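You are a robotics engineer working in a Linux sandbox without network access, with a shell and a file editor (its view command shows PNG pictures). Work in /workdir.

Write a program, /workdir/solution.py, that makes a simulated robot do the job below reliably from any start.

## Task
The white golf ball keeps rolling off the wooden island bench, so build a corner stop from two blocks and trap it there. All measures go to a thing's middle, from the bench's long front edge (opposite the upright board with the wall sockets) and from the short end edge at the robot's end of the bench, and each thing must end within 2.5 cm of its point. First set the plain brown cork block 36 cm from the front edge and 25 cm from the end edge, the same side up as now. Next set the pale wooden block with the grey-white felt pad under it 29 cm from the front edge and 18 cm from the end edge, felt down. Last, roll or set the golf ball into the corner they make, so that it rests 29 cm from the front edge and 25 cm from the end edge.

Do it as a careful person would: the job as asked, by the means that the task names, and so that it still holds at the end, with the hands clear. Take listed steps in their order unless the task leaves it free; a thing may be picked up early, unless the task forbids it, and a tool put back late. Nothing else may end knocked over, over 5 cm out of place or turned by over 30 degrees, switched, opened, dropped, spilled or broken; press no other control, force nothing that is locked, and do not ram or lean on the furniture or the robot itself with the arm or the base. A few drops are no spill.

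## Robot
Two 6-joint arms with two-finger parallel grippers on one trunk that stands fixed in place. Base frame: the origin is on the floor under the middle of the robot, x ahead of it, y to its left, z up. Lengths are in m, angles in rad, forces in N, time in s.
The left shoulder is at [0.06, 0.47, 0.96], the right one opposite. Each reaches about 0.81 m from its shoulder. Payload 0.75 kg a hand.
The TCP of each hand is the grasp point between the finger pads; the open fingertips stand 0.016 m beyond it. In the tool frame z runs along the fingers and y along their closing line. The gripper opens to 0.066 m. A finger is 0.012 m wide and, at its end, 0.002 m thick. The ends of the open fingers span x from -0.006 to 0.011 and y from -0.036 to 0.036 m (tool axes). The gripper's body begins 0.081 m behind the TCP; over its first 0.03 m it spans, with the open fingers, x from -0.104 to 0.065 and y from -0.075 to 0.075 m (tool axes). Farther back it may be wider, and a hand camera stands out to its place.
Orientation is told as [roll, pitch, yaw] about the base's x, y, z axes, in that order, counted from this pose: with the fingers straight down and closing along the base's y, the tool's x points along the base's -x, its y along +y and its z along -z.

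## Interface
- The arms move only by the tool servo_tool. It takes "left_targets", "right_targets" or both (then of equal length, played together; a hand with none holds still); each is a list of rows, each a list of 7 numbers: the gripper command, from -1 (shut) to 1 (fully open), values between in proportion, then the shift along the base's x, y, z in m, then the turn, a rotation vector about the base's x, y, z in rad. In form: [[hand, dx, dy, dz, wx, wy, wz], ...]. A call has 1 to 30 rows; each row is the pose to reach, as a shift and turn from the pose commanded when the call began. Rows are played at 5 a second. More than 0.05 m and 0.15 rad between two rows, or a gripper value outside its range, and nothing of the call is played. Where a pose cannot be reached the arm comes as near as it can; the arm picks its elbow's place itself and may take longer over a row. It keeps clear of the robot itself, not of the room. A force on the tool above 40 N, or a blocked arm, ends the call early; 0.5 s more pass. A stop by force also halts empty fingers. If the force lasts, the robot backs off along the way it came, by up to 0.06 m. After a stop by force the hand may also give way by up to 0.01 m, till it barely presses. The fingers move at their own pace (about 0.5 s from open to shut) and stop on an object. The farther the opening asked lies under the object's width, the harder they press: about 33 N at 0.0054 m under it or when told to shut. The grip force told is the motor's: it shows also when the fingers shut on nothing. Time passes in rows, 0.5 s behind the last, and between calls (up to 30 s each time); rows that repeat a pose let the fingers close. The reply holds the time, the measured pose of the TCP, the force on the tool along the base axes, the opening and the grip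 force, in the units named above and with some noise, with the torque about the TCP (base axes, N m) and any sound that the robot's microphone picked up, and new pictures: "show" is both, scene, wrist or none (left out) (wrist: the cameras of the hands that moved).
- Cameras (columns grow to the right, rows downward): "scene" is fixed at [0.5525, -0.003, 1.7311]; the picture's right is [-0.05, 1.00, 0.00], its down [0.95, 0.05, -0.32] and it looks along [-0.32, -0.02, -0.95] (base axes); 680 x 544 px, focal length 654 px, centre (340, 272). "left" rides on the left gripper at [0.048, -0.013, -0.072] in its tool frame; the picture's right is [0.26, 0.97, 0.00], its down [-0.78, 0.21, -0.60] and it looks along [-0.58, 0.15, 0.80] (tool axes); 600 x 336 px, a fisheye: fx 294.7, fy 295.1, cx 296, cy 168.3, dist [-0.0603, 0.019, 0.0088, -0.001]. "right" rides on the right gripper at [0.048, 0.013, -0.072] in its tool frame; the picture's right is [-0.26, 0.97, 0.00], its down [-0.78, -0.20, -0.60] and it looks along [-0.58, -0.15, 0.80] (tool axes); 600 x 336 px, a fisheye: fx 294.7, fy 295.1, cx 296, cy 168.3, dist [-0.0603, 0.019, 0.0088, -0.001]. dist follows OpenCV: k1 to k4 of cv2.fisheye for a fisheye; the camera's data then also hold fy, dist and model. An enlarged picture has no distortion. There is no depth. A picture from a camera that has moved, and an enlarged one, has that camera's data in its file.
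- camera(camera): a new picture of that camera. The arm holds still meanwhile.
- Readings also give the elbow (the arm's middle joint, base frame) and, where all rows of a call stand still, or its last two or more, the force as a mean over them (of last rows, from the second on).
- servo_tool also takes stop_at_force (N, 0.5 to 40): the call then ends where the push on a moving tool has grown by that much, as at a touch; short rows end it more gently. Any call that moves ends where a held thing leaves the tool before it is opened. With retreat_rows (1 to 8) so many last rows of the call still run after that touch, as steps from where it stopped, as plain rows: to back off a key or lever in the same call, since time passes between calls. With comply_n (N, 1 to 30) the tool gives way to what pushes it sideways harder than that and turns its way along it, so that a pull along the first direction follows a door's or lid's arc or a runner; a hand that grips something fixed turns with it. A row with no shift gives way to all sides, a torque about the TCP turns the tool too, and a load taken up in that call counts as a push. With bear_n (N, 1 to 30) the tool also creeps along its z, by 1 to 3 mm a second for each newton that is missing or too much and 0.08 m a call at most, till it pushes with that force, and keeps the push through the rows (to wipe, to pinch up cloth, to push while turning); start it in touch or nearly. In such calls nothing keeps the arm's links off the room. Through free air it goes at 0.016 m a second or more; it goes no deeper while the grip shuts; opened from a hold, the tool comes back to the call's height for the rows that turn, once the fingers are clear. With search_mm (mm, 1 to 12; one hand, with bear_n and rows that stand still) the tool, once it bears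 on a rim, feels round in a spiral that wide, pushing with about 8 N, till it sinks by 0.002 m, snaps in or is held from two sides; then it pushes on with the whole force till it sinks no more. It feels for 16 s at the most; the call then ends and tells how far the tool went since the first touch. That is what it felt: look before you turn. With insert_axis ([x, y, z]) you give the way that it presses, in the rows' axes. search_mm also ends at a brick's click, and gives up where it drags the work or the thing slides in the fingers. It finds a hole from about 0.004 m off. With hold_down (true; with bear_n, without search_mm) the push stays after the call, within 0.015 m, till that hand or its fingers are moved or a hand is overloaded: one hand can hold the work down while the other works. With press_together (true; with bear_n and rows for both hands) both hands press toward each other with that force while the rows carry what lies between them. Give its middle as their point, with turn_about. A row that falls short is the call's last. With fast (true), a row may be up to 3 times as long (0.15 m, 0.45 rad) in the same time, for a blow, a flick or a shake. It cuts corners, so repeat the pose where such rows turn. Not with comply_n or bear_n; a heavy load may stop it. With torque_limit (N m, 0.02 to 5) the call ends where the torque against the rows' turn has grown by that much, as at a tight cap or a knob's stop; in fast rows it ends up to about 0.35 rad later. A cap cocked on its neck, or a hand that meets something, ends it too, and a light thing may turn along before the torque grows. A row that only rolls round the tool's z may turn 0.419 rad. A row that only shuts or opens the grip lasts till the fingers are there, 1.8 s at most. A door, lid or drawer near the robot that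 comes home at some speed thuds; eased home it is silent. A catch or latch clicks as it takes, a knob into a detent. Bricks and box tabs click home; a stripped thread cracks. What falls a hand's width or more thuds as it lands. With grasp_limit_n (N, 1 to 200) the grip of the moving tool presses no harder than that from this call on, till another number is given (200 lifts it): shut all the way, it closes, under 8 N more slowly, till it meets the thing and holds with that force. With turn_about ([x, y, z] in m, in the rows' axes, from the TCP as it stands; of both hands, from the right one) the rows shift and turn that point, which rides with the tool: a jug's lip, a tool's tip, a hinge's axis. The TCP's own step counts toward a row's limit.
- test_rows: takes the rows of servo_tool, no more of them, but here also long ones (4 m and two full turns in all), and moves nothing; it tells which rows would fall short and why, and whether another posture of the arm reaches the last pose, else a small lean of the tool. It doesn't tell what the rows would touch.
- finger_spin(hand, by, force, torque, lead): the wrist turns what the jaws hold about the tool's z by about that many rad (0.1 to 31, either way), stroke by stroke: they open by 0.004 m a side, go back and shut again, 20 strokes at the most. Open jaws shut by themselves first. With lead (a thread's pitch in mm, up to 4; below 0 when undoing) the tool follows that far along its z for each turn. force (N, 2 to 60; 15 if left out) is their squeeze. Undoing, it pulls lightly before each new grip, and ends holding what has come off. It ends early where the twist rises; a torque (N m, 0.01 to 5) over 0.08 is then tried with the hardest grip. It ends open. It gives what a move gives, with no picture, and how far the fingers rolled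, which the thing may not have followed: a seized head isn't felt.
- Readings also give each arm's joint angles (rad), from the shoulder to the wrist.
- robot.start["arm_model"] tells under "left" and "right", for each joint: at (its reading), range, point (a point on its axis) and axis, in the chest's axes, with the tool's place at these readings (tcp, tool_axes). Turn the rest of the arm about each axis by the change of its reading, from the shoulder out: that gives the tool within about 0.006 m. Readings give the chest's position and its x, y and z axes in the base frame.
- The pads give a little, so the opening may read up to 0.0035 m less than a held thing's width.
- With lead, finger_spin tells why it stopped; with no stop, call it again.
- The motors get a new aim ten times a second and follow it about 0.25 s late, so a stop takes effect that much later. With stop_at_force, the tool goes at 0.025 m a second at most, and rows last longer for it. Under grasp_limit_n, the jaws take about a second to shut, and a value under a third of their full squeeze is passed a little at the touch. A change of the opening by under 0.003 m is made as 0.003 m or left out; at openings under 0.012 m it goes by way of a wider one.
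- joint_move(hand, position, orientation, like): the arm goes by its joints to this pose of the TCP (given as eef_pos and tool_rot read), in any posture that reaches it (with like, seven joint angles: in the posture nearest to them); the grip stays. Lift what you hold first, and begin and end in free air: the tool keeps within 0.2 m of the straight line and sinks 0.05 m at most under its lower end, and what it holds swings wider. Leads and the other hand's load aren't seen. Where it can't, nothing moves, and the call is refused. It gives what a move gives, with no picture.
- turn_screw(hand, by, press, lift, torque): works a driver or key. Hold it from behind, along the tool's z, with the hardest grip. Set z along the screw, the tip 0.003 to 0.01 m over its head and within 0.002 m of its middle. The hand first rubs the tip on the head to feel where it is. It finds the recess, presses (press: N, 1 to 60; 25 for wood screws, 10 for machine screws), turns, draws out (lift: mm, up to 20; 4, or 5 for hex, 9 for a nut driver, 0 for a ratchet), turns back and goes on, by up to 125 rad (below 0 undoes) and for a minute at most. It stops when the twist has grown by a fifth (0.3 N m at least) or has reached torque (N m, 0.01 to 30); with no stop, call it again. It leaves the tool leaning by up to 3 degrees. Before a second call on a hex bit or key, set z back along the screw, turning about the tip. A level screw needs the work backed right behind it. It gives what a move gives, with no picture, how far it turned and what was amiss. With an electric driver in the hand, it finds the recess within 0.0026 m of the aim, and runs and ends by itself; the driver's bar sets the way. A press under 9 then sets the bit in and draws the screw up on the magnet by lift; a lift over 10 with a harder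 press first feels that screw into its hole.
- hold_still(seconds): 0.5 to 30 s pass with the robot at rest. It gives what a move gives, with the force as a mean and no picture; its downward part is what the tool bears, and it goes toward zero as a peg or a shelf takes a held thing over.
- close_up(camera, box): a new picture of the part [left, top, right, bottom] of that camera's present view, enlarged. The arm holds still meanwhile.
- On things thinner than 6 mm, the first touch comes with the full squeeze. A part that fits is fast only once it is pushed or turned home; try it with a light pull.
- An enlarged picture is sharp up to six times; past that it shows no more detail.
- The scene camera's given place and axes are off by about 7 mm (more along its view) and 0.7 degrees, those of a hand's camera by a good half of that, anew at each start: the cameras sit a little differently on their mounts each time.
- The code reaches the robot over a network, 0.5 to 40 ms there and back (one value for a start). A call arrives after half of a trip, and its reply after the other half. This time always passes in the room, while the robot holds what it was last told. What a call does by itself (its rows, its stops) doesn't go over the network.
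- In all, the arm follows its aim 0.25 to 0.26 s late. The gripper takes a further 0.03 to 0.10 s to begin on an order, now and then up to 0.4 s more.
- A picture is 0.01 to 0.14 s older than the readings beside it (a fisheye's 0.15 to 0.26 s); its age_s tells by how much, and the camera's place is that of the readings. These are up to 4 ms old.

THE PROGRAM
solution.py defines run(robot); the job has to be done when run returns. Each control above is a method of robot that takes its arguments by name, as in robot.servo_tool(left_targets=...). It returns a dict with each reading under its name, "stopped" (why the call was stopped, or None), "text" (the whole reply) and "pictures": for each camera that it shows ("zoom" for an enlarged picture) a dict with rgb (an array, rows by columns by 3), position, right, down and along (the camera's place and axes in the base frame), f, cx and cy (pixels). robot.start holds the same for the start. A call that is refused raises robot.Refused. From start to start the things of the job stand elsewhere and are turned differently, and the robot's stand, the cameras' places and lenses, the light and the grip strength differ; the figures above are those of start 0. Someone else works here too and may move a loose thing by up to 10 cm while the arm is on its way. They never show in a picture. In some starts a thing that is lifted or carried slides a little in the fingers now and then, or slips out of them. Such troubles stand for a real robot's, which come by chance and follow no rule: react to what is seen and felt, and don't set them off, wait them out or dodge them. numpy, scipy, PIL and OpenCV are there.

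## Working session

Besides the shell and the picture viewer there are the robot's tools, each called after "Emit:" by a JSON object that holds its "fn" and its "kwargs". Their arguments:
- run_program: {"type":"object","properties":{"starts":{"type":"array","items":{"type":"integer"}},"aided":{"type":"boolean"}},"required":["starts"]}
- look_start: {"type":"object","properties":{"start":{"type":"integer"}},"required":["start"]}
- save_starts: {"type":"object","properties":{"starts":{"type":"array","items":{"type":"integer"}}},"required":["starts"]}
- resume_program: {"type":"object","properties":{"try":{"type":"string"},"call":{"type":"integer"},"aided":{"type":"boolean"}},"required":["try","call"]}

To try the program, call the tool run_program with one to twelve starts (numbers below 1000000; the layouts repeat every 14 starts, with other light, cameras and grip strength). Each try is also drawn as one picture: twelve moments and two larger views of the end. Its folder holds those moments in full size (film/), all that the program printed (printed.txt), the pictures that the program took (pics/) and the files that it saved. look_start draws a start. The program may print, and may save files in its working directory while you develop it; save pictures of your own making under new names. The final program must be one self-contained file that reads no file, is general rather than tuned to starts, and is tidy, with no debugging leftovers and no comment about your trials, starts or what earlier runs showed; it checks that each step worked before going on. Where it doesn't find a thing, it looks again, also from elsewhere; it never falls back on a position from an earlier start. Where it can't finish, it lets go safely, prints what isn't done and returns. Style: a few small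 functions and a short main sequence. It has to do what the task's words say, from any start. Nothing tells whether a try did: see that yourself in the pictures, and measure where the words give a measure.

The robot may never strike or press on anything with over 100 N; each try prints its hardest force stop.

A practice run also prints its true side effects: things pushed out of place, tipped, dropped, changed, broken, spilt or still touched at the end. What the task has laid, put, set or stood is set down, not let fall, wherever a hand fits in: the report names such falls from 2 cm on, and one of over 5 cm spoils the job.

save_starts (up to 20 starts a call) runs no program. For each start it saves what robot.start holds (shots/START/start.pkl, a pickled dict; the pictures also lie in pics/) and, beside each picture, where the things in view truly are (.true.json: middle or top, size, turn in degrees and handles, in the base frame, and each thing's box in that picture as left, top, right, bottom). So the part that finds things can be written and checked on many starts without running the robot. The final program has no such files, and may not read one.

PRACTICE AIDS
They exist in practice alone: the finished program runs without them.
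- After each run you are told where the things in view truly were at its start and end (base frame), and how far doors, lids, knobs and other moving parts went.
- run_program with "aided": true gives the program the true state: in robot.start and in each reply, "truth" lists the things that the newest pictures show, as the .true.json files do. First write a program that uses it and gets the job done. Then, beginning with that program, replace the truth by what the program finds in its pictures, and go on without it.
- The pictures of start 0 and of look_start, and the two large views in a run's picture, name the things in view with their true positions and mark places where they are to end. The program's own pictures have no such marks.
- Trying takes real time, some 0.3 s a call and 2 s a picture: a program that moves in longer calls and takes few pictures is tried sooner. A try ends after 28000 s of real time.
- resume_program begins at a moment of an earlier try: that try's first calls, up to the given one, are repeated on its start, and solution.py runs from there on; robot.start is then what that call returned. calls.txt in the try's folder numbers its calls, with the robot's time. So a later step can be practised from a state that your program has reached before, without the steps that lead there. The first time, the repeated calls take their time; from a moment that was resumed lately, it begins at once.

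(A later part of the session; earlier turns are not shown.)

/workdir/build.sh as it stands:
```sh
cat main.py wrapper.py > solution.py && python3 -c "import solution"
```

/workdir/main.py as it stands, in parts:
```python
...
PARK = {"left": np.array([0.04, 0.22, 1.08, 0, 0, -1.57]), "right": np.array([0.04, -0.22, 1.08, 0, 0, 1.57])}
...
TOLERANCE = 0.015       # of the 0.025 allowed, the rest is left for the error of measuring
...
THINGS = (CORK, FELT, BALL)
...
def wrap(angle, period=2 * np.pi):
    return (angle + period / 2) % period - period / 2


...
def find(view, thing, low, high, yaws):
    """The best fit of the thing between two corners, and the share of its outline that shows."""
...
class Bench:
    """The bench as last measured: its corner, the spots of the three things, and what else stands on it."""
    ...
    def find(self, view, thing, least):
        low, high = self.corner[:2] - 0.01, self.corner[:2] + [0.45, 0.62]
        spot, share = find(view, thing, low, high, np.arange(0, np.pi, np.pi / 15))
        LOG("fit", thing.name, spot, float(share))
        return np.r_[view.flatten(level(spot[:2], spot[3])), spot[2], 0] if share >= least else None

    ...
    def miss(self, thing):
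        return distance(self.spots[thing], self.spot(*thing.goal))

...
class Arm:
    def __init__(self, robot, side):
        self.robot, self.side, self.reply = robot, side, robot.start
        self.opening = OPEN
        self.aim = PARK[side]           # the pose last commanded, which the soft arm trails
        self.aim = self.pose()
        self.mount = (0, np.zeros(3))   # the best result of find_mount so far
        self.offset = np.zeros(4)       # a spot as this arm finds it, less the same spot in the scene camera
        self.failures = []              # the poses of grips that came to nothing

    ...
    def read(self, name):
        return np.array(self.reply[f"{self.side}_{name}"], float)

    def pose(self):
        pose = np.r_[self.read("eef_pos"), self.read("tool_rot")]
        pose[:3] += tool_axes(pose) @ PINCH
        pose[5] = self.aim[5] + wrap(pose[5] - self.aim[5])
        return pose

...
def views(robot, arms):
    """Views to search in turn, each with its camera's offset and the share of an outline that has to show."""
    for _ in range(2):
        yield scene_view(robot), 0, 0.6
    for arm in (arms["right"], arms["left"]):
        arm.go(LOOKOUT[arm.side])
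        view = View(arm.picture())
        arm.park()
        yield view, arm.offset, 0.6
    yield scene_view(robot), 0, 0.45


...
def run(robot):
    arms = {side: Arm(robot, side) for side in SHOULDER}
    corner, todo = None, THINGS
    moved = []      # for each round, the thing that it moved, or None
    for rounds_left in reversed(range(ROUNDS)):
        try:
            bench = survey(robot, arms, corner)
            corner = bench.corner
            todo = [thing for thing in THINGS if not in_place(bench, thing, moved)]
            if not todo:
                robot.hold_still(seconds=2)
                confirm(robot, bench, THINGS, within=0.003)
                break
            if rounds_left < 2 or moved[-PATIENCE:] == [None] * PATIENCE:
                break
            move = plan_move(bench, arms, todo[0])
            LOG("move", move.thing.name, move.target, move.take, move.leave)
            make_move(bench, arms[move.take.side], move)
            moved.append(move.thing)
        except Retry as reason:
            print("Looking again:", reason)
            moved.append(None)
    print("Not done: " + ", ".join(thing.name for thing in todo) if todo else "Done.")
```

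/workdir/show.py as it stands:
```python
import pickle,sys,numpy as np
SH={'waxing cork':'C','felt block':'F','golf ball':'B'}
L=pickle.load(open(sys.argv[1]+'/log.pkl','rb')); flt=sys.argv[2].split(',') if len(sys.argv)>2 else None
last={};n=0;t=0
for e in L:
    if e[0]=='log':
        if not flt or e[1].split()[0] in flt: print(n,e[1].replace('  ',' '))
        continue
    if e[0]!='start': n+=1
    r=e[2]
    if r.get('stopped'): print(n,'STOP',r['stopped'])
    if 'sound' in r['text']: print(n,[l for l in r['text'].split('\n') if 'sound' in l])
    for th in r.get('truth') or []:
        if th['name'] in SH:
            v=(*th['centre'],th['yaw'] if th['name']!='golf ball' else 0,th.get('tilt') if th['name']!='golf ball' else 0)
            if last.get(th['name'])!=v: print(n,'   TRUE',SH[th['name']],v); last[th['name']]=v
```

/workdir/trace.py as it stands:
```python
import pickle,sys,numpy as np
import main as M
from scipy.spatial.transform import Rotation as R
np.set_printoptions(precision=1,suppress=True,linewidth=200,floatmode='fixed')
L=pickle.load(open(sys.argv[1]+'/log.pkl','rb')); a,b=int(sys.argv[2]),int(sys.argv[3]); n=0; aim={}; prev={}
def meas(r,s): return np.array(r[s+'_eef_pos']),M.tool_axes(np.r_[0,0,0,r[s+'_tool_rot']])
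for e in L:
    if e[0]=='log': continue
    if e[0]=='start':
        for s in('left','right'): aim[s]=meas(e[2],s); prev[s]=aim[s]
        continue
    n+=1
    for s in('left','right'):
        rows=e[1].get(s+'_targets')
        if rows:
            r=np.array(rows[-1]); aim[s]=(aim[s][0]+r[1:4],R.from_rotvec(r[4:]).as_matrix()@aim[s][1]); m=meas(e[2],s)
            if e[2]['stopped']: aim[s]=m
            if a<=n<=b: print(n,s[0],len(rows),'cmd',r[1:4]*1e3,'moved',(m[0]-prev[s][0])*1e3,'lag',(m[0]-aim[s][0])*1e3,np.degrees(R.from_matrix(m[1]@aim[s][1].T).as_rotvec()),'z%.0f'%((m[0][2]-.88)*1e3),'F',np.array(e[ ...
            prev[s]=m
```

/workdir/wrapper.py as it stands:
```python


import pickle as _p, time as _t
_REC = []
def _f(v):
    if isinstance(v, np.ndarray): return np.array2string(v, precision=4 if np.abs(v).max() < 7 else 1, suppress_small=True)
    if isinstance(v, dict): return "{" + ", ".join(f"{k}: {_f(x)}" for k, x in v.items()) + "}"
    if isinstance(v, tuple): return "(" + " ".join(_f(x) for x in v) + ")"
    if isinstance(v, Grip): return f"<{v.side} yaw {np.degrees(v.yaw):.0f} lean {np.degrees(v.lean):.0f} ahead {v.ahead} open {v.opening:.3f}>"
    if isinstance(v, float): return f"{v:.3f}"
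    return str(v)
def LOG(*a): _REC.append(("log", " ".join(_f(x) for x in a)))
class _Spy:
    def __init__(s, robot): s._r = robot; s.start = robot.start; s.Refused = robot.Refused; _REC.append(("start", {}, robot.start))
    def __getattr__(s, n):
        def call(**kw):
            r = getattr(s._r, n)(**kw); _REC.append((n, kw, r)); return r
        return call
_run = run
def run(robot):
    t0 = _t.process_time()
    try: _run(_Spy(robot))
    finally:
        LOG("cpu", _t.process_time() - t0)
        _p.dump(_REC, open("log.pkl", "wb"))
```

```bash
cd /workdir; cat > exp2.py <<'E'

_main = run
def _lookouts(robot, arms, corner):
    for view, offset, least in list(views(robot, arms))[2:4]:
        b = Bench(view, corner)
        LOG("lookout", {t.name: b.find(view, t, least) for t in THINGS})
_survey = survey
_seen = {"n": 0}
def survey(robot, arms, corner):
    bench = _survey(robot, arms, corner)
    if corner is None or (len(bench.spots) == 3 and all(bench.miss(t) < TOLERANCE for t in THINGS)):
        _lookouts(robot, arms, bench.corner)
    return bench
E
cat main.py exp2.py wrapper.py > solution.py && python3 -c "import solution"
```

```text
(no output)
```

Emit:
{"fn": "run_program", "kwargs": {"starts": [117,256,246,244,201,209], "aided": true}}

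```text
start 117: the program ran to its end; ended at 277 s after 135 calls; force stops 0; side effects: none; picture: runs/019_start117/film.png
truly, at the start (base frame, m): waxing cork middle [0.381, -0.18, 0.897], turned -90.0 degrees; island bench top top [1.35, 0.055, 0.88], turned -90.0 degrees; felt block middle [0.357, 0.068, 0.899], turned 0.0 degrees; golf ball middle [0.275, -0.033, 0.901], turned -138.0 degrees; pack charger middle [0.4, 0.265, 0.906], turned 0.0 degrees; cell test button middle [0.565, 0.215, 0.962], slid to -0.0 (shut 0.0, open 0.005); cell tester probe middle [0.6, 0.306, 1.1], turned to 0.0 degrees (shut 0.0, open 90.0); cell tester middle [0.6, 0.248, 0.952], turned 0.0 degrees; pack charger cord middle [0.463, 0.417, 0.919]; green d cell middle [0.65, 0.055, 0.91], turned 0.0 degrees
truly, at the end (base frame, m): waxing cork middle [0.5, 0.084, 0.897], turned 2.0 degrees; island bench top top [1.35, 0.055, 0.88], turned -90.0 degrees; felt block middle [0.425, 0.016, 0.899], turned -92.0 degrees; golf ball middle [0.5, 0.014, 0.901], turned -153.0 degrees; pack charger middle [0.4, 0.265, 0.906], turned 0.0 degrees
truly, parts that move: cell test button slides from 0 (shut) to 5 (open) mm: -0 at the start, -0 to -0 on the way, -0 at the end; cell tester probe turns from 0 (shut) to 90 (open) degrees: 0 at the start, 0 to 0 on the way, 0 at the end; soldering station switch turns from 0 (shut) to 50 (open) degrees: -0 at the start, -0 to -0 on the way, -0 at the end
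Looking again: the cork block is not where it was
Done.

start 256: the program ran to its end; ended at 400 s after 203 calls; force stops 0; side effects: none; picture: runs/019_start256/film.png
truly, at the start (base frame, m): waxing cork middle [0.333, -0.239, 0.897], turned -90.0 degrees; island bench top top [1.35, 0.055, 0.88], turned -90.0 degrees; felt block middle [0.303, 0.099, 0.899], turned 0.0 degrees; golf ball middle [0.294, 0.034, 0.901], turned -122.0 degrees; pack charger middle [0.4, 0.265, 0.906], turned 0.0 degrees; cell test button middle [0.565, 0.215, 0.962], slid to -0.0 (shut 0.0, open 0.005); cell tester probe middle [0.6, 0.306, 1.1], turned to 0.0 degrees (shut 0.0, open 90.0); pack charger cord middle [0.463, 0.417, 0.919]; cell tester middle [0.6, 0.248, 0.952], turned 0.0 degrees; pack charger plug middle [0.49, 0.485, 1.01], turned 0.0 degrees; green d cell middle [0.65, 0.055, 0.91], turned 0.0 degrees
truly, at the end (base frame, m): waxing cork middle [0.499, 0.087, 0.897], turned 1.0 degrees; island bench top top [1.35, 0.055, 0.88], turned -90.0 degrees; felt block middle [0.427, 0.011, 0.899], turned -91.0 degrees; golf ball middle [0.502, 0.009, 0.901], turned -139.0 degrees; pack charger middle [0.4, 0.265, 0.906], turned 0.0 degrees
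truly, parts that move: cell test button slides from 0 (shut) to 5 (open) mm: -0 at the start, -0 to -0 on the way, -0 at the end; cell tester probe turns from 0 (shut) to 90 (open) degrees: 0 at the start, 0 to 0 on the way, 0 at the end; batteries drawer slides from 0 (shut) to 336 (open) mm: 0 at the start, 0 to 0 on the way, 0 at the end; soldering station switch turns from 0 (shut) to 50 (open) degrees: -0 at the start, -0 to -0 on the way, -0 at the end
Done.

start 246: the program ran to its end; ended at 469 s after 244 calls; force stops 0; side effects: none; picture: runs/019_start246/film.png
truly, at the start (base frame, m): waxing cork middle [0.351, -0.188, 0.897], turned -90.0 degrees; island bench top top [1.35, 0.055, 0.88], turned -90.0 degrees; felt block middle [0.3, 0.137, 0.899], turned 0.0 degrees; golf ball middle [0.342, -0.014, 0.901], turned 162.0 degrees; pack charger middle [0.4, 0.265, 0.906], turned 0.0 degrees; cell test button middle [0.565, 0.215, 0.962], slid to -0.0 (shut 0.0, open 0.005); cell tester probe middle [0.6, 0.306, 1.1], turned to 0.0 degrees (shut 0.0, open 90.0); cell tester middle [0.6, 0.248, 0.952], turned 0.0 degrees; pack charger cord middle [0.463, 0.417, 0.919]; green d cell middle [0.65, 0.055, 0.91], turned 0.0 degrees
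truly, at the end (base frame, m): waxing cork middle [0.497, 0.086, 0.897], turned 1.0 degrees; island bench top top [1.35, 0.055, 0.88], turned -90.0 degrees; felt block middle [0.426, 0.012, 0.899], turned -91.0 degrees; golf ball middle [0.501, 0.008, 0.901], turned 149.0 degrees; pack charger middle [0.4, 0.265, 0.906], turned 0.0 degrees
truly, parts that move: cell test button slides from 0 (shut) to 5 (open) mm: -0 at the start, -0 to -0 on the way, -0 at the end; cell tester probe turns from 0 (shut) to 90 (open) degrees: 0 at the start, 0 to 0 on the way, 0 at the end; batteries drawer slides from 0 (shut) to 336 (open) mm: 0 at the start, 0 to 0 on the way, 0 at the end; soldering station switch turns from 0 (shut) to 50 (open) degrees: -0 at the start, -0 to -0 on the way, -0 at the end
Looking again: the right hand finds the cork block away from where the scene camera shows it
Looking again: the left arm stopped: stopped in row 7 (left hand): the held thing left the tool; the commanded pose is now the measured one
Looking again: the left hand finds the felt block away from where the scene camera shows it
Done.

start 244: the program ran to its end; ended at 366 s after 179 calls; force stops 0; side effects: none; picture: runs/019_start244/film.png
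truly, at the start (base frame, m): waxing cork middle [0.378, -0.145, 0.897], turned -90.0 degrees; island bench top top [1.35, 0.055, 0.88], turned -90.0 degrees; felt block middle [0.359, 0.08, 0.899], turned 0.0 degrees; golf ball middle [0.31, -0.09, 0.901], turned -171.0 degrees; pack charger middle [0.4, 0.265, 0.906], turned 0.0 degrees; cell test button middle [0.565, 0.215, 0.962], slid to -0.0 (shut 0.0, open 0.005); cell tester probe middle [0.6, 0.306, 1.1], turned to 0.0 degrees (shut 0.0, open 90.0); cell tester middle [0.6, 0.248, 0.952], turned 0.0 degrees; pack charger cord middle [0.463, 0.417, 0.919]; green d cell middle [0.65, 0.055, 0.91], turned 0.0 degrees
truly, at the end (base frame, m): waxing cork middle [0.499, 0.087, 0.897], turned 0.0 degrees; island bench top top [1.35, 0.055, 0.88], turned -90.0 degrees; felt block middle [0.431, 0.016, 0.899], turned -90.0 degrees; golf ball middle [0.497, 0.013, 0.901], turned 166.0 degrees; pack charger middle [0.4, 0.265, 0.906], turned 0.0 degrees
truly, parts that move: cell test button slides from 0 (shut) to 5 (open) mm: -0 at the start, -0 to -0 on the way, -0 at the end; cell tester probe turns from 0 (shut) to 90 (open) degrees: 0 at the start, 0 to 0 on the way, 0 at the end; soldering station switch turns from 0 (shut) to 50 (open) degrees: -0 at the start, -0 to -0 on the way, -0 at the end
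Looking again: the left hand finds the cork block away from where the scene camera shows it
Looking again: the right hand finds the cork block away from where the scene camera shows it
Done.

start 201: the program ran to its end; ended at 345 s after 172 calls; force stops 0; side effects: none; picture: runs/019_start201/film.png
truly, at the start (base frame, m): waxing cork middle [0.381, -0.18, 0.897], turned -90.0 degrees; island bench top top [1.35, 0.055, 0.88], turned -90.0 degrees; felt block middle [0.357, 0.068, 0.899], turned 0.0 degrees; golf ball middle [0.275, -0.033, 0.901], turned -138.0 degrees; pack charger middle [0.4, 0.265, 0.906], turned 0.0 degrees; cell test button middle [0.565, 0.215, 0.962], slid to -0.0 (shut 0.0, open 0.005); cell tester probe middle [0.6, 0.306, 1.1], turned to 0.0 degrees (shut 0.0, open 90.0); cell tester middle [0.6, 0.248, 0.952], turned 0.0 degrees; green d cell middle [0.65, 0.055, 0.91], turned 0.0 degrees; pack charger cord middle [0.463, 0.417, 0.919]
truly, at the end (base frame, m): waxing cork middle [0.5, 0.082, 0.897], turned 4.0 degrees; island bench top top [1.35, 0.055, 0.88], turned -90.0 degrees; felt block middle [0.426, 0.016, 0.899], turned -90.0 degrees; golf ball middle [0.498, 0.012, 0.901], turned -152.0 degrees; pack charger middle [0.4, 0.265, 0.906], turned 0.0 degrees
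truly, parts that move: cell test button slides from 0 (shut) to 5 (open) mm: -0 at the start, -0 to -0 on the way, -0 at the end; cell tester probe turns from 0 (shut) to 90 (open) degrees: 0 at the start, 0 to 0 on the way, 0 at the end; soldering station switch turns from 0 (shut) to 50 (open) degrees: -0 at the start, -0 to -0 on the way, -0 at the end
Looking again: the felt block is not where it was
Done.

start 209: the program ran to its end; ended at 335 s after 166 calls; force stops 0; side effects: none; picture: runs/019_start209/film.png
truly, at the start (base frame, m): waxing cork middle [0.385, -0.166, 0.897], turned -90.0 degrees; island bench top top [1.4, 0.105, 0.88], turned -90.0 degrees; felt block middle [0.344, 0.11, 0.899], turned 0.0 degrees; golf ball middle [0.329, -0.017, 0.901], turned 21.0 degrees; pack charger middle [0.45, 0.315, 0.906], turned 0.0 degrees; cell test button middle [0.615, 0.265, 0.962], slid to -0.0 (shut 0.0, open 0.005)
truly, at the end (base frame, m): waxing cork middle [0.549, 0.134, 0.897], turned -1.0 degrees; island bench top top [1.4, 0.105, 0.88], turned -90.0 degrees; felt block middle [0.475, 0.066, 0.899], turned -89.0 degrees; golf ball middle [0.547, 0.06, 0.901], turned 26.0 degrees
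truly, parts that move: cell test button slides from 0 (shut) to 5 (open) mm: -0 at the start, -0 to -0 on the way, -0 at the end; batteries drawer slides from 0 (shut) to 336 (open) mm: 0 at the start, 0 to 0 on the way, 0 at the end; cell tester probe turns from 0 (shut) to 90 (open) degrees: 0 at the start, 0 to 0 on the way, 0 at the end; soldering station switch turns from 0 (shut) to 50 (open) degrees: -0 at the start, -0 to -0 on the way, -0 at the end
Done.
```

```bash
cd /workdir; sh build.sh; python3 score.py 'runs/019*'; for d in runs/019*; do python3 show.py $d lookout | grep lookout | sed 's/block//g; s/golf//; s/ 0\. *\]/]/g' | cut -c1-150; done
```

```text
runs/019_start117 135 calls |  [12 share 0.37] 
  12 C r 90/0>90/0 [17 C moved -31,60,0] [18 share 0.00] |  
  22 C l -94/35>0/35 off(9,-2,0) grip(-0,-2,-1) w0.044 | c(3,2) 
  56 F l 0/20>-90/20 off(10,-1,-7) grip(1,0,-1) w0.039 | c(3,2) f(-3,4) 
  90 B r 36/0>19/30 off(8,2,-4) grip(1,-2,-4) w0.038 | c(3,2) f(-3,4) g(2,1)
runs/019_start201 172 calls |  [12 share 0.34] 
  12 C r 90/0>90/0 off(0,-2,-1) grip(-1,-0,-2) w0.044 |  
  47 C l -92/25>-0/25 off(2,-12,-0) grip(1,-1,1) w0.044 | c(3,-1) 
  83 F l -0/20>-90/20 [87 F moved 5,-62,0] [88 share 0.00] | c(4,-1) 
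  92 F l 1/20>-90/20 off(2,-8,-6) [105 F moved 0,3,0] grip(0,1,-0) w0.039 | c(4,-1) f(-2,3) 
  127 B r 36/0>19/35 off(1,-7,-2) grip(-1,-0,-4) w0.039 | c(4,-1) f(-1,3) g(1,-1)
runs/019_start209 166 calls |  [12 share 0.48] 
  12 C r 90/10>90/10 off(16,-5,-1) grip(-1,-0,-4) w0.044 |  
  48 C l -90/25>-0/25 off(18,-3,-0) grip(-1,1,-0) w0.044 | c(1,-0) 
  84 F l -0/15>-90/15 off(18,-2,-4) grip(-0,1,-0) w0.039 | c(1,0) f(-3,2) 
  119 B l -53/5>-50/25 off(17,-3,-1) grip(1,-1,1) w0.040 | c(1,-0) f(-3,2) g(-2,-5)
runs/019_start244 179 calls |  [12 share 0.61] 
  12 C l -90/35>0/35 |  
  20 C r 90/0>135/0 |  
  26 C r 90/10>135/10 off(20,-6,-3) [39 C moved -4,0,1] grip(-2,0,-3) w0.044 |  
  61 C l -45/35>0/35 off(23,-6,-1) grip(1,1,-1) w0.044 | c(1,1) 
  95 F l 0/15>-90/15 off(27,-2,-3) grip(0,-0,-1) w0.039 | c(1,1) f(3,1) 
  134 B r 31/0>11/35 off(25,-8,-4) grip(-1,-0,-2) w0.039 | c(1,1) f(3,1) g(-2,-3)
runs/019_start246 244 calls |  [12 share 0.42] 
  12 C r 89/0>135/0 |  
  18 C r 89/10>135/10 off(-6,20,-1) grip(0,-1,-1) w0.044 |  
  54 C l -45/35>-0/35 off(-10,4,0) [68 C moved -2,-2,-1] grip(-0,-2,0) w0.045 [71 STOP stopped in row 7 (left hand): the held thing left ] |  
  77 C l -39/35>-0/35 [88 share 0.64] off(-11,5,2) grip(1,-1,-1) w0.045 | c(-0,5) 
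  112 F l 0/20>-90/20 | c(-1,5) 
  118 F l 0/30>-90/30 off(1,3,3) grip(0,1,-0) w0.040 | c(-1,5) f(4,-6) 
  159 F r 89/25>90/25 off(-4,22,-0) grip(-1,1,-0) w0.039 | c(-1,5) f(-3,1) 
  195 B r 29/5>18/30 off(-5,18,-0) grip(0,-1,-2) w0.040 | c(-0,5) f(-3,1) g(2,-2) [242 share 0.41]
runs/019_start256 203 calls |  
  12 C r 91/0>90/0 off(-8,-2,-3) grip(-1,1,-0) w0.044 |  
  50 C l -90/20>0/20 off(-8,-1,-8) [65 C moved 3,-1,-1] grip(1,-3,0) w0.044 | c(-1,3) 
  86 F l -0/15>-90/15 off(-2,3,-3) [100 F moved 0,3,0] grip(-1,0,-1) w0.039 | c(-0,4) f(3,8) 
  124 F l -87/15>-90/15 off(-5,-3,-8) grip(1,-2,0) w0.039 | c(-0,4) f(-2,-2) 
  159 B r 36/5>18/30 off(-8,0,-5) grip(-1,0,-2) w0.039 | c(-0,4) f(-3,-2) g(2,-4)
12 lookout {cork : [ 0.374 -0.1685 1.6106], felt : None,  ball: [ 0.2666 -0.0285 -0.0139]}
12 lookout {cork : None, felt : [0.3541 0.0584 0.0157],  ball: [ 0.2755 -0.0434 -0.0058]}
133 lookout {cork : None, felt : [0.4125 0.0253 1.5601],  ball: [0.4836 0.0251 0.0002]}
133 lookout {cork : [0.4952 0.0768 0.0407], felt : [0.4237 0.0082 1.5454],  ball: [0.4994 0.0069 0.013]}
12 lookout {cork : [ 0.3759 -0.1718 1.6163], felt : None,  ball: [ 0.2665 -0.0313 -0.0148]}
12 lookout {cork : None, felt : [0.3548 0.0591 0.0229],  ball: [ 0.2753 -0.0437 0.006 ]}
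170 lookout {cork : None, felt : None,  ball: [ 0.482  0.0218 -0.0179]}
170 lookout {cork : [0.4956 0.0769 0.0887], felt : [0.4255 0.0098 1.6236],  ball: [0.4972 0.0075 0.0017]}
12 lookout {cork : [ 0.3704 -0.1833 1.5197], felt : None,  ball: [ 0.3233 -0.033 -0.0207]}
12 lookout {cork : None, felt : [ 0.3459 0.1015 -0.0867],  ball: None}
164 lookout {cork : None, felt : None,  ball: None}
164 lookout {cork : [ 0.5469 0.1102 -0.0886], felt : [0.4724 0.0482 1.5216],  ball: [ 0.5425 0.0366 -0.0407]}
12 lookout {cork : [ 0.376 -0.1587 1.5746], felt : None,  ball: [ 0.3097 -0.1025 0.0062]}
12 lookout {cork : [0.2193 0.3019 1.4823], felt : [0.3658 0.0889 0.0294],  ball: [ 0.3206 -0.0818 -0.0136]}
177 lookout {cork : None, felt : [0.4288 0.0007 1.5431],  ball: None}
177 lookout {cork : [0.5066 0.1008 0.0177], felt : [0.4401 0.0269 1.638],  ball: [0.5071 0.0258 0.0224]}
12 lookout {cork : [0.3319 0.2258 1.5284], felt : [ 0.3098 0.1452 -0.0611],  ball: [ 0.3455 -0.0113 -0.0295]}
12 lookout {cork : None, felt : [ 0.3282 0.1343 -0.0415],  ball: [ 0.3628 -0.0198 0.054 ]}
242 lookout {cork : [ 0.5103 0.0824 -0.0123], felt : [0.4323 0.0109 1.5058],  ball: [0.5089 0.0039 0.04 ]}
242 lookout {cork : None, felt : [0.455 0.0028 1.4872],  ball: [ 0.5411 -0.0064 -0.0753]}
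12 lookout {cork : None, felt : [ 0.3053 0.0961 -0.0058],  ball: [ 0.296  0.0323 -0.0125]}
12 lookout {cork : [ 0.3528 -0.22  1.6008], felt : [0.3163 0.1083 0.0363],  ball: [ 0.3088 0.0432 -0.0092]}
201 lookout {cork : None, felt : [0.4304 0.0097 1.5433],  ball: [ 0.5048 0.0069 -0.0327]}
201 lookout {cork : [0.5241 0.1051 0.0435], felt : [0.4493 0.0223 1.5498],  ball: [ 0.528  0.0248 -0.0128]}
```

```bash
cd /workdir; python3 show.py runs/019_start246 move,offset,grip,route | awk '$1>=54 && $1<=77' | cut -c1-170; python3 trace.py runs/019_start246 67 74; for d in runs/019*; do python3 show.py $d fit,lookout | grep -B3 lookout | grep fit | awk '{printf "%s:%s ", substr($3,1,1), $NF}'; echo; done
```

```text
54 route 0.022 0.581 0.292 [ 0.3856 -0.1129 -0.6109 -0.6286 0.4451 -0.0257 -0.6109 -0.3678]
54 move cork block [ 0.5045 0.0715 -0.007  0.  ] <left yaw -45 lean 35 ahead 0 open 0.066> <left yaw -0 lean 35 ahead 0 open 0.059>
67 offset [-0.0103 0.0036 -0.0836 0.  ]
68    TRUE C (0.32, -0.119, 0.897, -45.0, 0)
69    TRUE C (0.32, -0.12, 0.898, -45.0, 0)
69 grip [-0.4965 -2.3427 0.0513 -2.   1.8652 -0.5944] 0.045 23.400
69 route 0.023 0.570 0.295 [ 0.3755 -0.1108 -0.6096 -0.7189 0.4356 -0.0229 -0.6102 -0.4547]
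70    TRUE C (0.315, -0.116, 0.901, -46.0, 2)
71 STOP stopped in row 7 (left hand): the held thing left the tool; the commanded pose is now the measured one
71    TRUE C (0.353, -0.112, 0.897, -38.0, 0)
77 route 0.023 0.572 0.262 [ 0.4374 -0.0559 -0.6109 -0.4516 0.4658 0.0096 -0.6109 -0.2293]
77 move cork block [ 0.5045 0.0715 -0.007  0.  ] <left yaw -39 lean 35 ahead 0 open 0.066> <left yaw -0 lean 35 ahead 0 open 0.059>
67 l 5 cmd [ 15.9 -20.3 -19.4] moved [ 14.4 -21.8 -19.6] lag [-4.1  2.2 -2.4] [-0.2  0.6 -0.6] z30 F [-9 25 -2] w66
68 l 3 cmd [0.0 0.0 0.0] moved [ 0.4 -0.1  0.0] lag [-3.7  2.1 -2.4] [ 0.2  0.9 -0.7] z30 F [-8 25 -1] w49
69 l 3 cmd [0.0 0.0 0.0] moved [ 0.6 -0.7  0.3] lag [-3.1  1.4 -2.1] [-0.1  0.7 -0.7] z30 F [-2  4  2] w45
70 l 5 cmd [-3.1  1.4 27.9] moved [-3.3  4.1  2.7] lag [ -3.3   4.1 -27.3] [ 2.2  1.3 -0.7] z33 F [-3  6 -8] w45
71 l 8 cmd [60.1 17.9 -0.0] moved [59.2 16.7 23.9] lag [0.0 0.0 0.0] [0.0 0.0 0.0] z56 F [ 0 -2  1] w0
72 l 3 cmd [0.0 0.0 0.0] moved [0.0 0.0 0.0] lag [0.0 0.0 0.0] [0.0 0.0 0.0] z56 F [ 1 -2  1] w4
73 l 3 cmd [0.0 0.0 0.0] moved [ 0.0  0.1 -0.1] lag [ 0.0  0.1 -0.1] [0.0 0.0 0.0] z56 F [ 2 -2  0] w12
74 l 4 cmd [ 0.0  0.1 39.9] moved [ 0.1  0.9 27.3] lag [  0.1   0.9 -12.7] [1.0 0.4 0.1] z84 F [-5 11 -8] w12
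c:1.000 f:0.433 g:1.000 c:0.367 f:0.889 g:1.000 c:0.567 f:0.656 g:1.000 c:0.911 f:0.878 g:0.978 
c:1.000 f:0.444 g:1.000 c:0.344 f:0.989 g:1.000 c:0.511 f:0.567 g:0.967 c:0.978 f:1.000 g:1.000 
c:0.733 f:0.367 g:1.000 c:0.478 f:0.989 g:0.278 c:0.567 f:0.578 g:0.000 c:0.978 f:0.989 g:0.944 
c:1.000 f:0.400 g:1.000 c:0.611 f:0.978 g:0.633 c:0.533 f:0.978 g:0.000 c:1.000 f:0.989 g:1.000 
c:0.611 f:0.700 g:1.000 c:0.422 f:0.889 g:0.678 c:0.644 f:0.922 g:0.989 c:0.411 f:0.878 g:0.922 
c:0.489 f:0.733 g:0.900 c:0.922 f:0.967 g:1.000 c:0.511 f:0.844 g:1.000 c:0.944 f:0.889 g:0.989 
```

```bash
cd /workdir; python3 - <<'E'
s=open('main.py').read()
def rep(a,b,n=1):
    global s
    assert s.count(a)==n,(a,s.count(a))
    s=s.replace(a,b)
rep("yield view, arm.offset, 0.6","yield view, arm.offset, 0.7")
rep("        except Retry as reason:\n","        except (Retry, robot.Refused, ValueError) as reason:\n")
rep("""        self.aim = PARK[side]           # the pose last commanded, which the soft arm trails
        self.aim = self.pose()
""","""        self.aim = self.pose(near=PARK[side])   # the pose last commanded, which the soft arm trails
""")
rep("""    def pose(self):
        pose = np.r_""","""    def pose(self, near=None):
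        \"\"\"The measured pose, with its yaw counted on from that of the aim or of a pose near by.\"\"\"
        yaw = (self.aim if near is None else near)[5]
        pose = np.r_""")
rep("        pose[5] = self.aim[5] + wrap(pose[5] - self.aim[5])\n","        pose[5] = yaw + wrap(pose[5] - yaw)\n")
rep("""        self.mount = (0, np.zeros(3))   # the best""","""        self.mount = (0, np.zeros(3))           # the best""")
rep("""        self.offset = np.zeros(4)       # a spot""","""        self.offset = np.zeros(4)               # a spot""")
rep("""        self.failures = []              # the poses""","""        self.failures = []                      # the poses""")
open('main.py','w').write(s)
E
cat > final.sh <<'E'
grep -v '^\s*LOG(' main.py > solution.py && python3 -c "import solution" && ! grep -n LOG solution.py; awk 'length>120{print FNR": "length}' solution.py; wc -l solution.py
E
sh final.sh; python3 -m pyflakes solution.py 2>&1 | head; sed -n 1,66p solution.py; sed -n 106,172p solution.py
```

```text
823 solution.py
python3.13: No module named pyflakes
"""Build a corner stop from the cork block and the felt block and set the golf ball in it.

The scene camera measures the bench's corner and the three things. A hand's camera guides
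each grasp. Every move is measured again afterwards and repeated until the thing is in place.

A spot is [x, y, yaw, lift] of a thing; a pose is [x, y, z, roll, pitch, yaw] of the point
between a hand's fingertips.
"""
from dataclasses import dataclass, field, replace
from itertools import product

import cv2
import numpy as np
from scipy.ndimage import gaussian_filter1d, map_coordinates, maximum_filter1d
from scipy.optimize import least_squares
from scipy.spatial.transform import Rotation

BENCH_Z = 0.88          # height of the bench top
SLAB = 0.04             # its thickness
EASE = 0.003            # its rounded edges show this far inside their places
CLUTTER = 0.065         # height assumed for the other things on it

SHOULDER = {"left": np.array([0.06, 0.47, 0.96]), "right": np.array([0.06, -0.47, 0.96])}
PARK = {"left": np.array([0.04, 0.22, 1.08, 0, 0, -1.57]), "right": np.array([0.04, -0.22, 1.08, 0, 0, 1.57])}
LOOKOUT = {"left": np.array([0.22, 0.06, 1.12, 0, 0, 0]), "right": np.array([0.22, -0.06, 1.12, 0, 0, 0])}
HANDOVER = np.array([0.35, 0])          # where both arms reach well
REACH = 0.595           # shoulder to wrist, with the elbow still a little bent
MAX_LEAN = np.radians(35)
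WRIST = 0.205           # wrist to the point between the fingertips
PINCH = np.array([0.003, 0, 0.005])     # that point from the TCP, in tool axes
OPEN = 0.066

TOLERANCE = 0.015       # of the 0.025 allowed, the rest is left for the error of measuring
ROUNDS = 24             # of measuring and moving, at the most
PATIENCE = 7            # rounds in a row that may come to nothing
HOVER = 0.10            # from where the hand first looks at a thing
LIFT = 0.03             # things are carried low, round what stands in the way
HIGH_LIFT = 0.085       # and over it only where there is no way round


@dataclass(frozen=True)
class Thing:
    name: str
    size: tuple         # of its body, a box with rounded edges
    rounding: float
    foot: float         # height of the pad under the body
    pinch: float        # height at which it is gripped
    colour: tuple       # least and greatest (warmth, lightness) of its top against the bench
    tints: tuple        # weights of warmth and lightness that make its outline stand out
    goal: tuple         # from the end edge, from the front edge, yaw against the front edge
    play: tuple         # aimed this far beside the goal, to leave the fingers room in the corner
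    bleach: float = 0.0     # warmth that it loses in glare
    shine: float = 0.0      # further weight of lightness where the outline runs along its top


CORK = Thing("cork block", size=(0.075, 0.045, 0.035), rounding=0.006, foot=0.0, pinch=0.024,
             colour=((0.0, -1.5), (1, -0.02)), tints=((1, 0), (1, -0.3)),
             goal=(0.25, 0.36, 0.0), play=(0.0, 0.003, 0.0))
FELT = Thing("felt block", size=(0.068, 0.040, 0.031), rounding=0.007, foot=0.007, pinch=0.028,
             colour=((-0.15, -0.06), (1, 1.5)), tints=((1, 0.3),), bleach=0.3, shine=0.5,
             goal=(0.18, 0.29, np.pi / 2), play=(-0.004, 0.0, 0.0))
BALL = Thing("golf ball", size=(0.0427, 0.0427, 0.0427), rounding=0.02135, foot=0.0, pinch=0.0215,
             colour=((-1.5, -0.2), (-0.1, 1.5)), tints=((-1, 0.2),),
             goal=(0.25, 0.29, 0.0), play=(0.002, -0.003, 0.0))
THINGS = (CORK, FELT, BALL)



class View:
    """A picture laid out on a plane, as warmth and lightness against the bench's wood.

    The plane is the bench's, or else it goes through a given point and faces the camera.
    """

    def __init__(self, cam, corner=None, facing=None):
        self.cam, self.eye = cam, np.array(cam["position"], float)
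        if facing is None:
            self.origin, self.axes, self.cell = np.array([0, 0, BENCH_Z]), np.eye(3), 0.0015
            self.grid = mesh((0.12, -0.5), (0.8, 0.45), self.cell)
        else:
            turn, _ = Rotation.align_vectors([[0, 0, 1]], [self.eye - facing])
            self.origin, self.axes, self.cell = facing, turn.as_matrix(), 0.001
            self.grid = mesh((-0.12, -0.12), (0.12, 0.12), self.cell)
        top = self.grid if corner is None else corner[:2] + mesh((0, 0), (0.45, 0.45), 0.003)
        warm, light, _ = self.colours(level(top))
        lit = light > np.nanpercentile(light, 75) - 0.4
        wood = lit & (warm > np.percentile(warm[lit], 75) - 0.1)
        self.warm, self.light, self.glare = self.colours(self.origin + self.grid @ self.axes[:2])
        self.warm -= np.median(warm[wood])
        self.light -= np.median(light[wood])

    def colours(self, points):
        """Warmth, lightness and glare at these points. Glare is where overexposure has bleached the warmth."""
        rgb = cv2.GaussianBlur(self.cam["rgb"].astype(np.float32), (0, 0), 0.7)
        white = np.maximum(rgb.max((0, 1)), 215)
        pixels = project(self.cam, points).astype(np.float32)
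        rgb = cv2.remap(rgb, pixels, None, cv2.INTER_LINEAR, borderValue=(np.nan,) * 3)
        green, blue = np.log(rgb[..., 1] + 8), np.log(rgb[..., 2] + 8)
        glare = np.interp(rgb[..., 1] / white[1], (0.91, 0.97), (0, 1))
        glare *= np.interp(rgb[..., 2] / white[2], (0.745, 0.98), (0, 1))
        return green - blue, green, glare

    def at(self, image, points):
        cells = (points - self.grid[0, 0]) / self.cell
        return map_coordinates(image, np.moveaxis(cells, -1, 0), order=1, cval=np.nan)

    def step(self, image, points, outward):
        """How much the image falls off across these points."""
        return np.nan_to_num(self.at(image, points - outward) - self.at(image, points + outward))

    def is_lit(self, points):
        """False on the fingers and other dark things, whose edges must not pass for an outline."""
        return self.at(self.light, points) > -0.75

    def images(self, thing):
        return self.warm + thing.bleach * self.glare, self.light

    def contrast(self, thing, points, outward):
        """How much more like this thing the inside of these points looks than their outside."""
        warmer, lighter = (self.step(image, points, outward) for image in self.images(thing))
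        on_top = ((points - self.flatten(self.eye - [0, 0, 1])) * outward).sum(-1) > 0
        return np.max([a * warmer + (b + thing.shine * on_top) * lighter for a, b in thing.tints], 0)

    def looks_like(self, thing, places):
        """Whether the thing's top, were it at these places, would show in its own colour."""
        patches = self.flatten(level(places, thing.foot + thing.size[2]))[:, None] + 0.004 * SPHERE[::10, :2]
        colours = np.stack([self.at(image, patches).mean(1) for image in self.images(thing)], -1)
        return ((colours > thing.colour[0]) & (colours < thing.colour[1])).all(1)

    def flatten(self, points):
        """Where points in space appear in the plane."""
        eye, rays = self.axes @ (self.eye - self.origin), (points - self.eye) @ self.axes.T
        return eye[:2] - rays[..., :2] * eye[2] / np.minimum(rays[..., 2:], -0.005)
```

```bash
cd /workdir; cp main.py main_v5.py; sh build.sh
```

```text
(no output)
```

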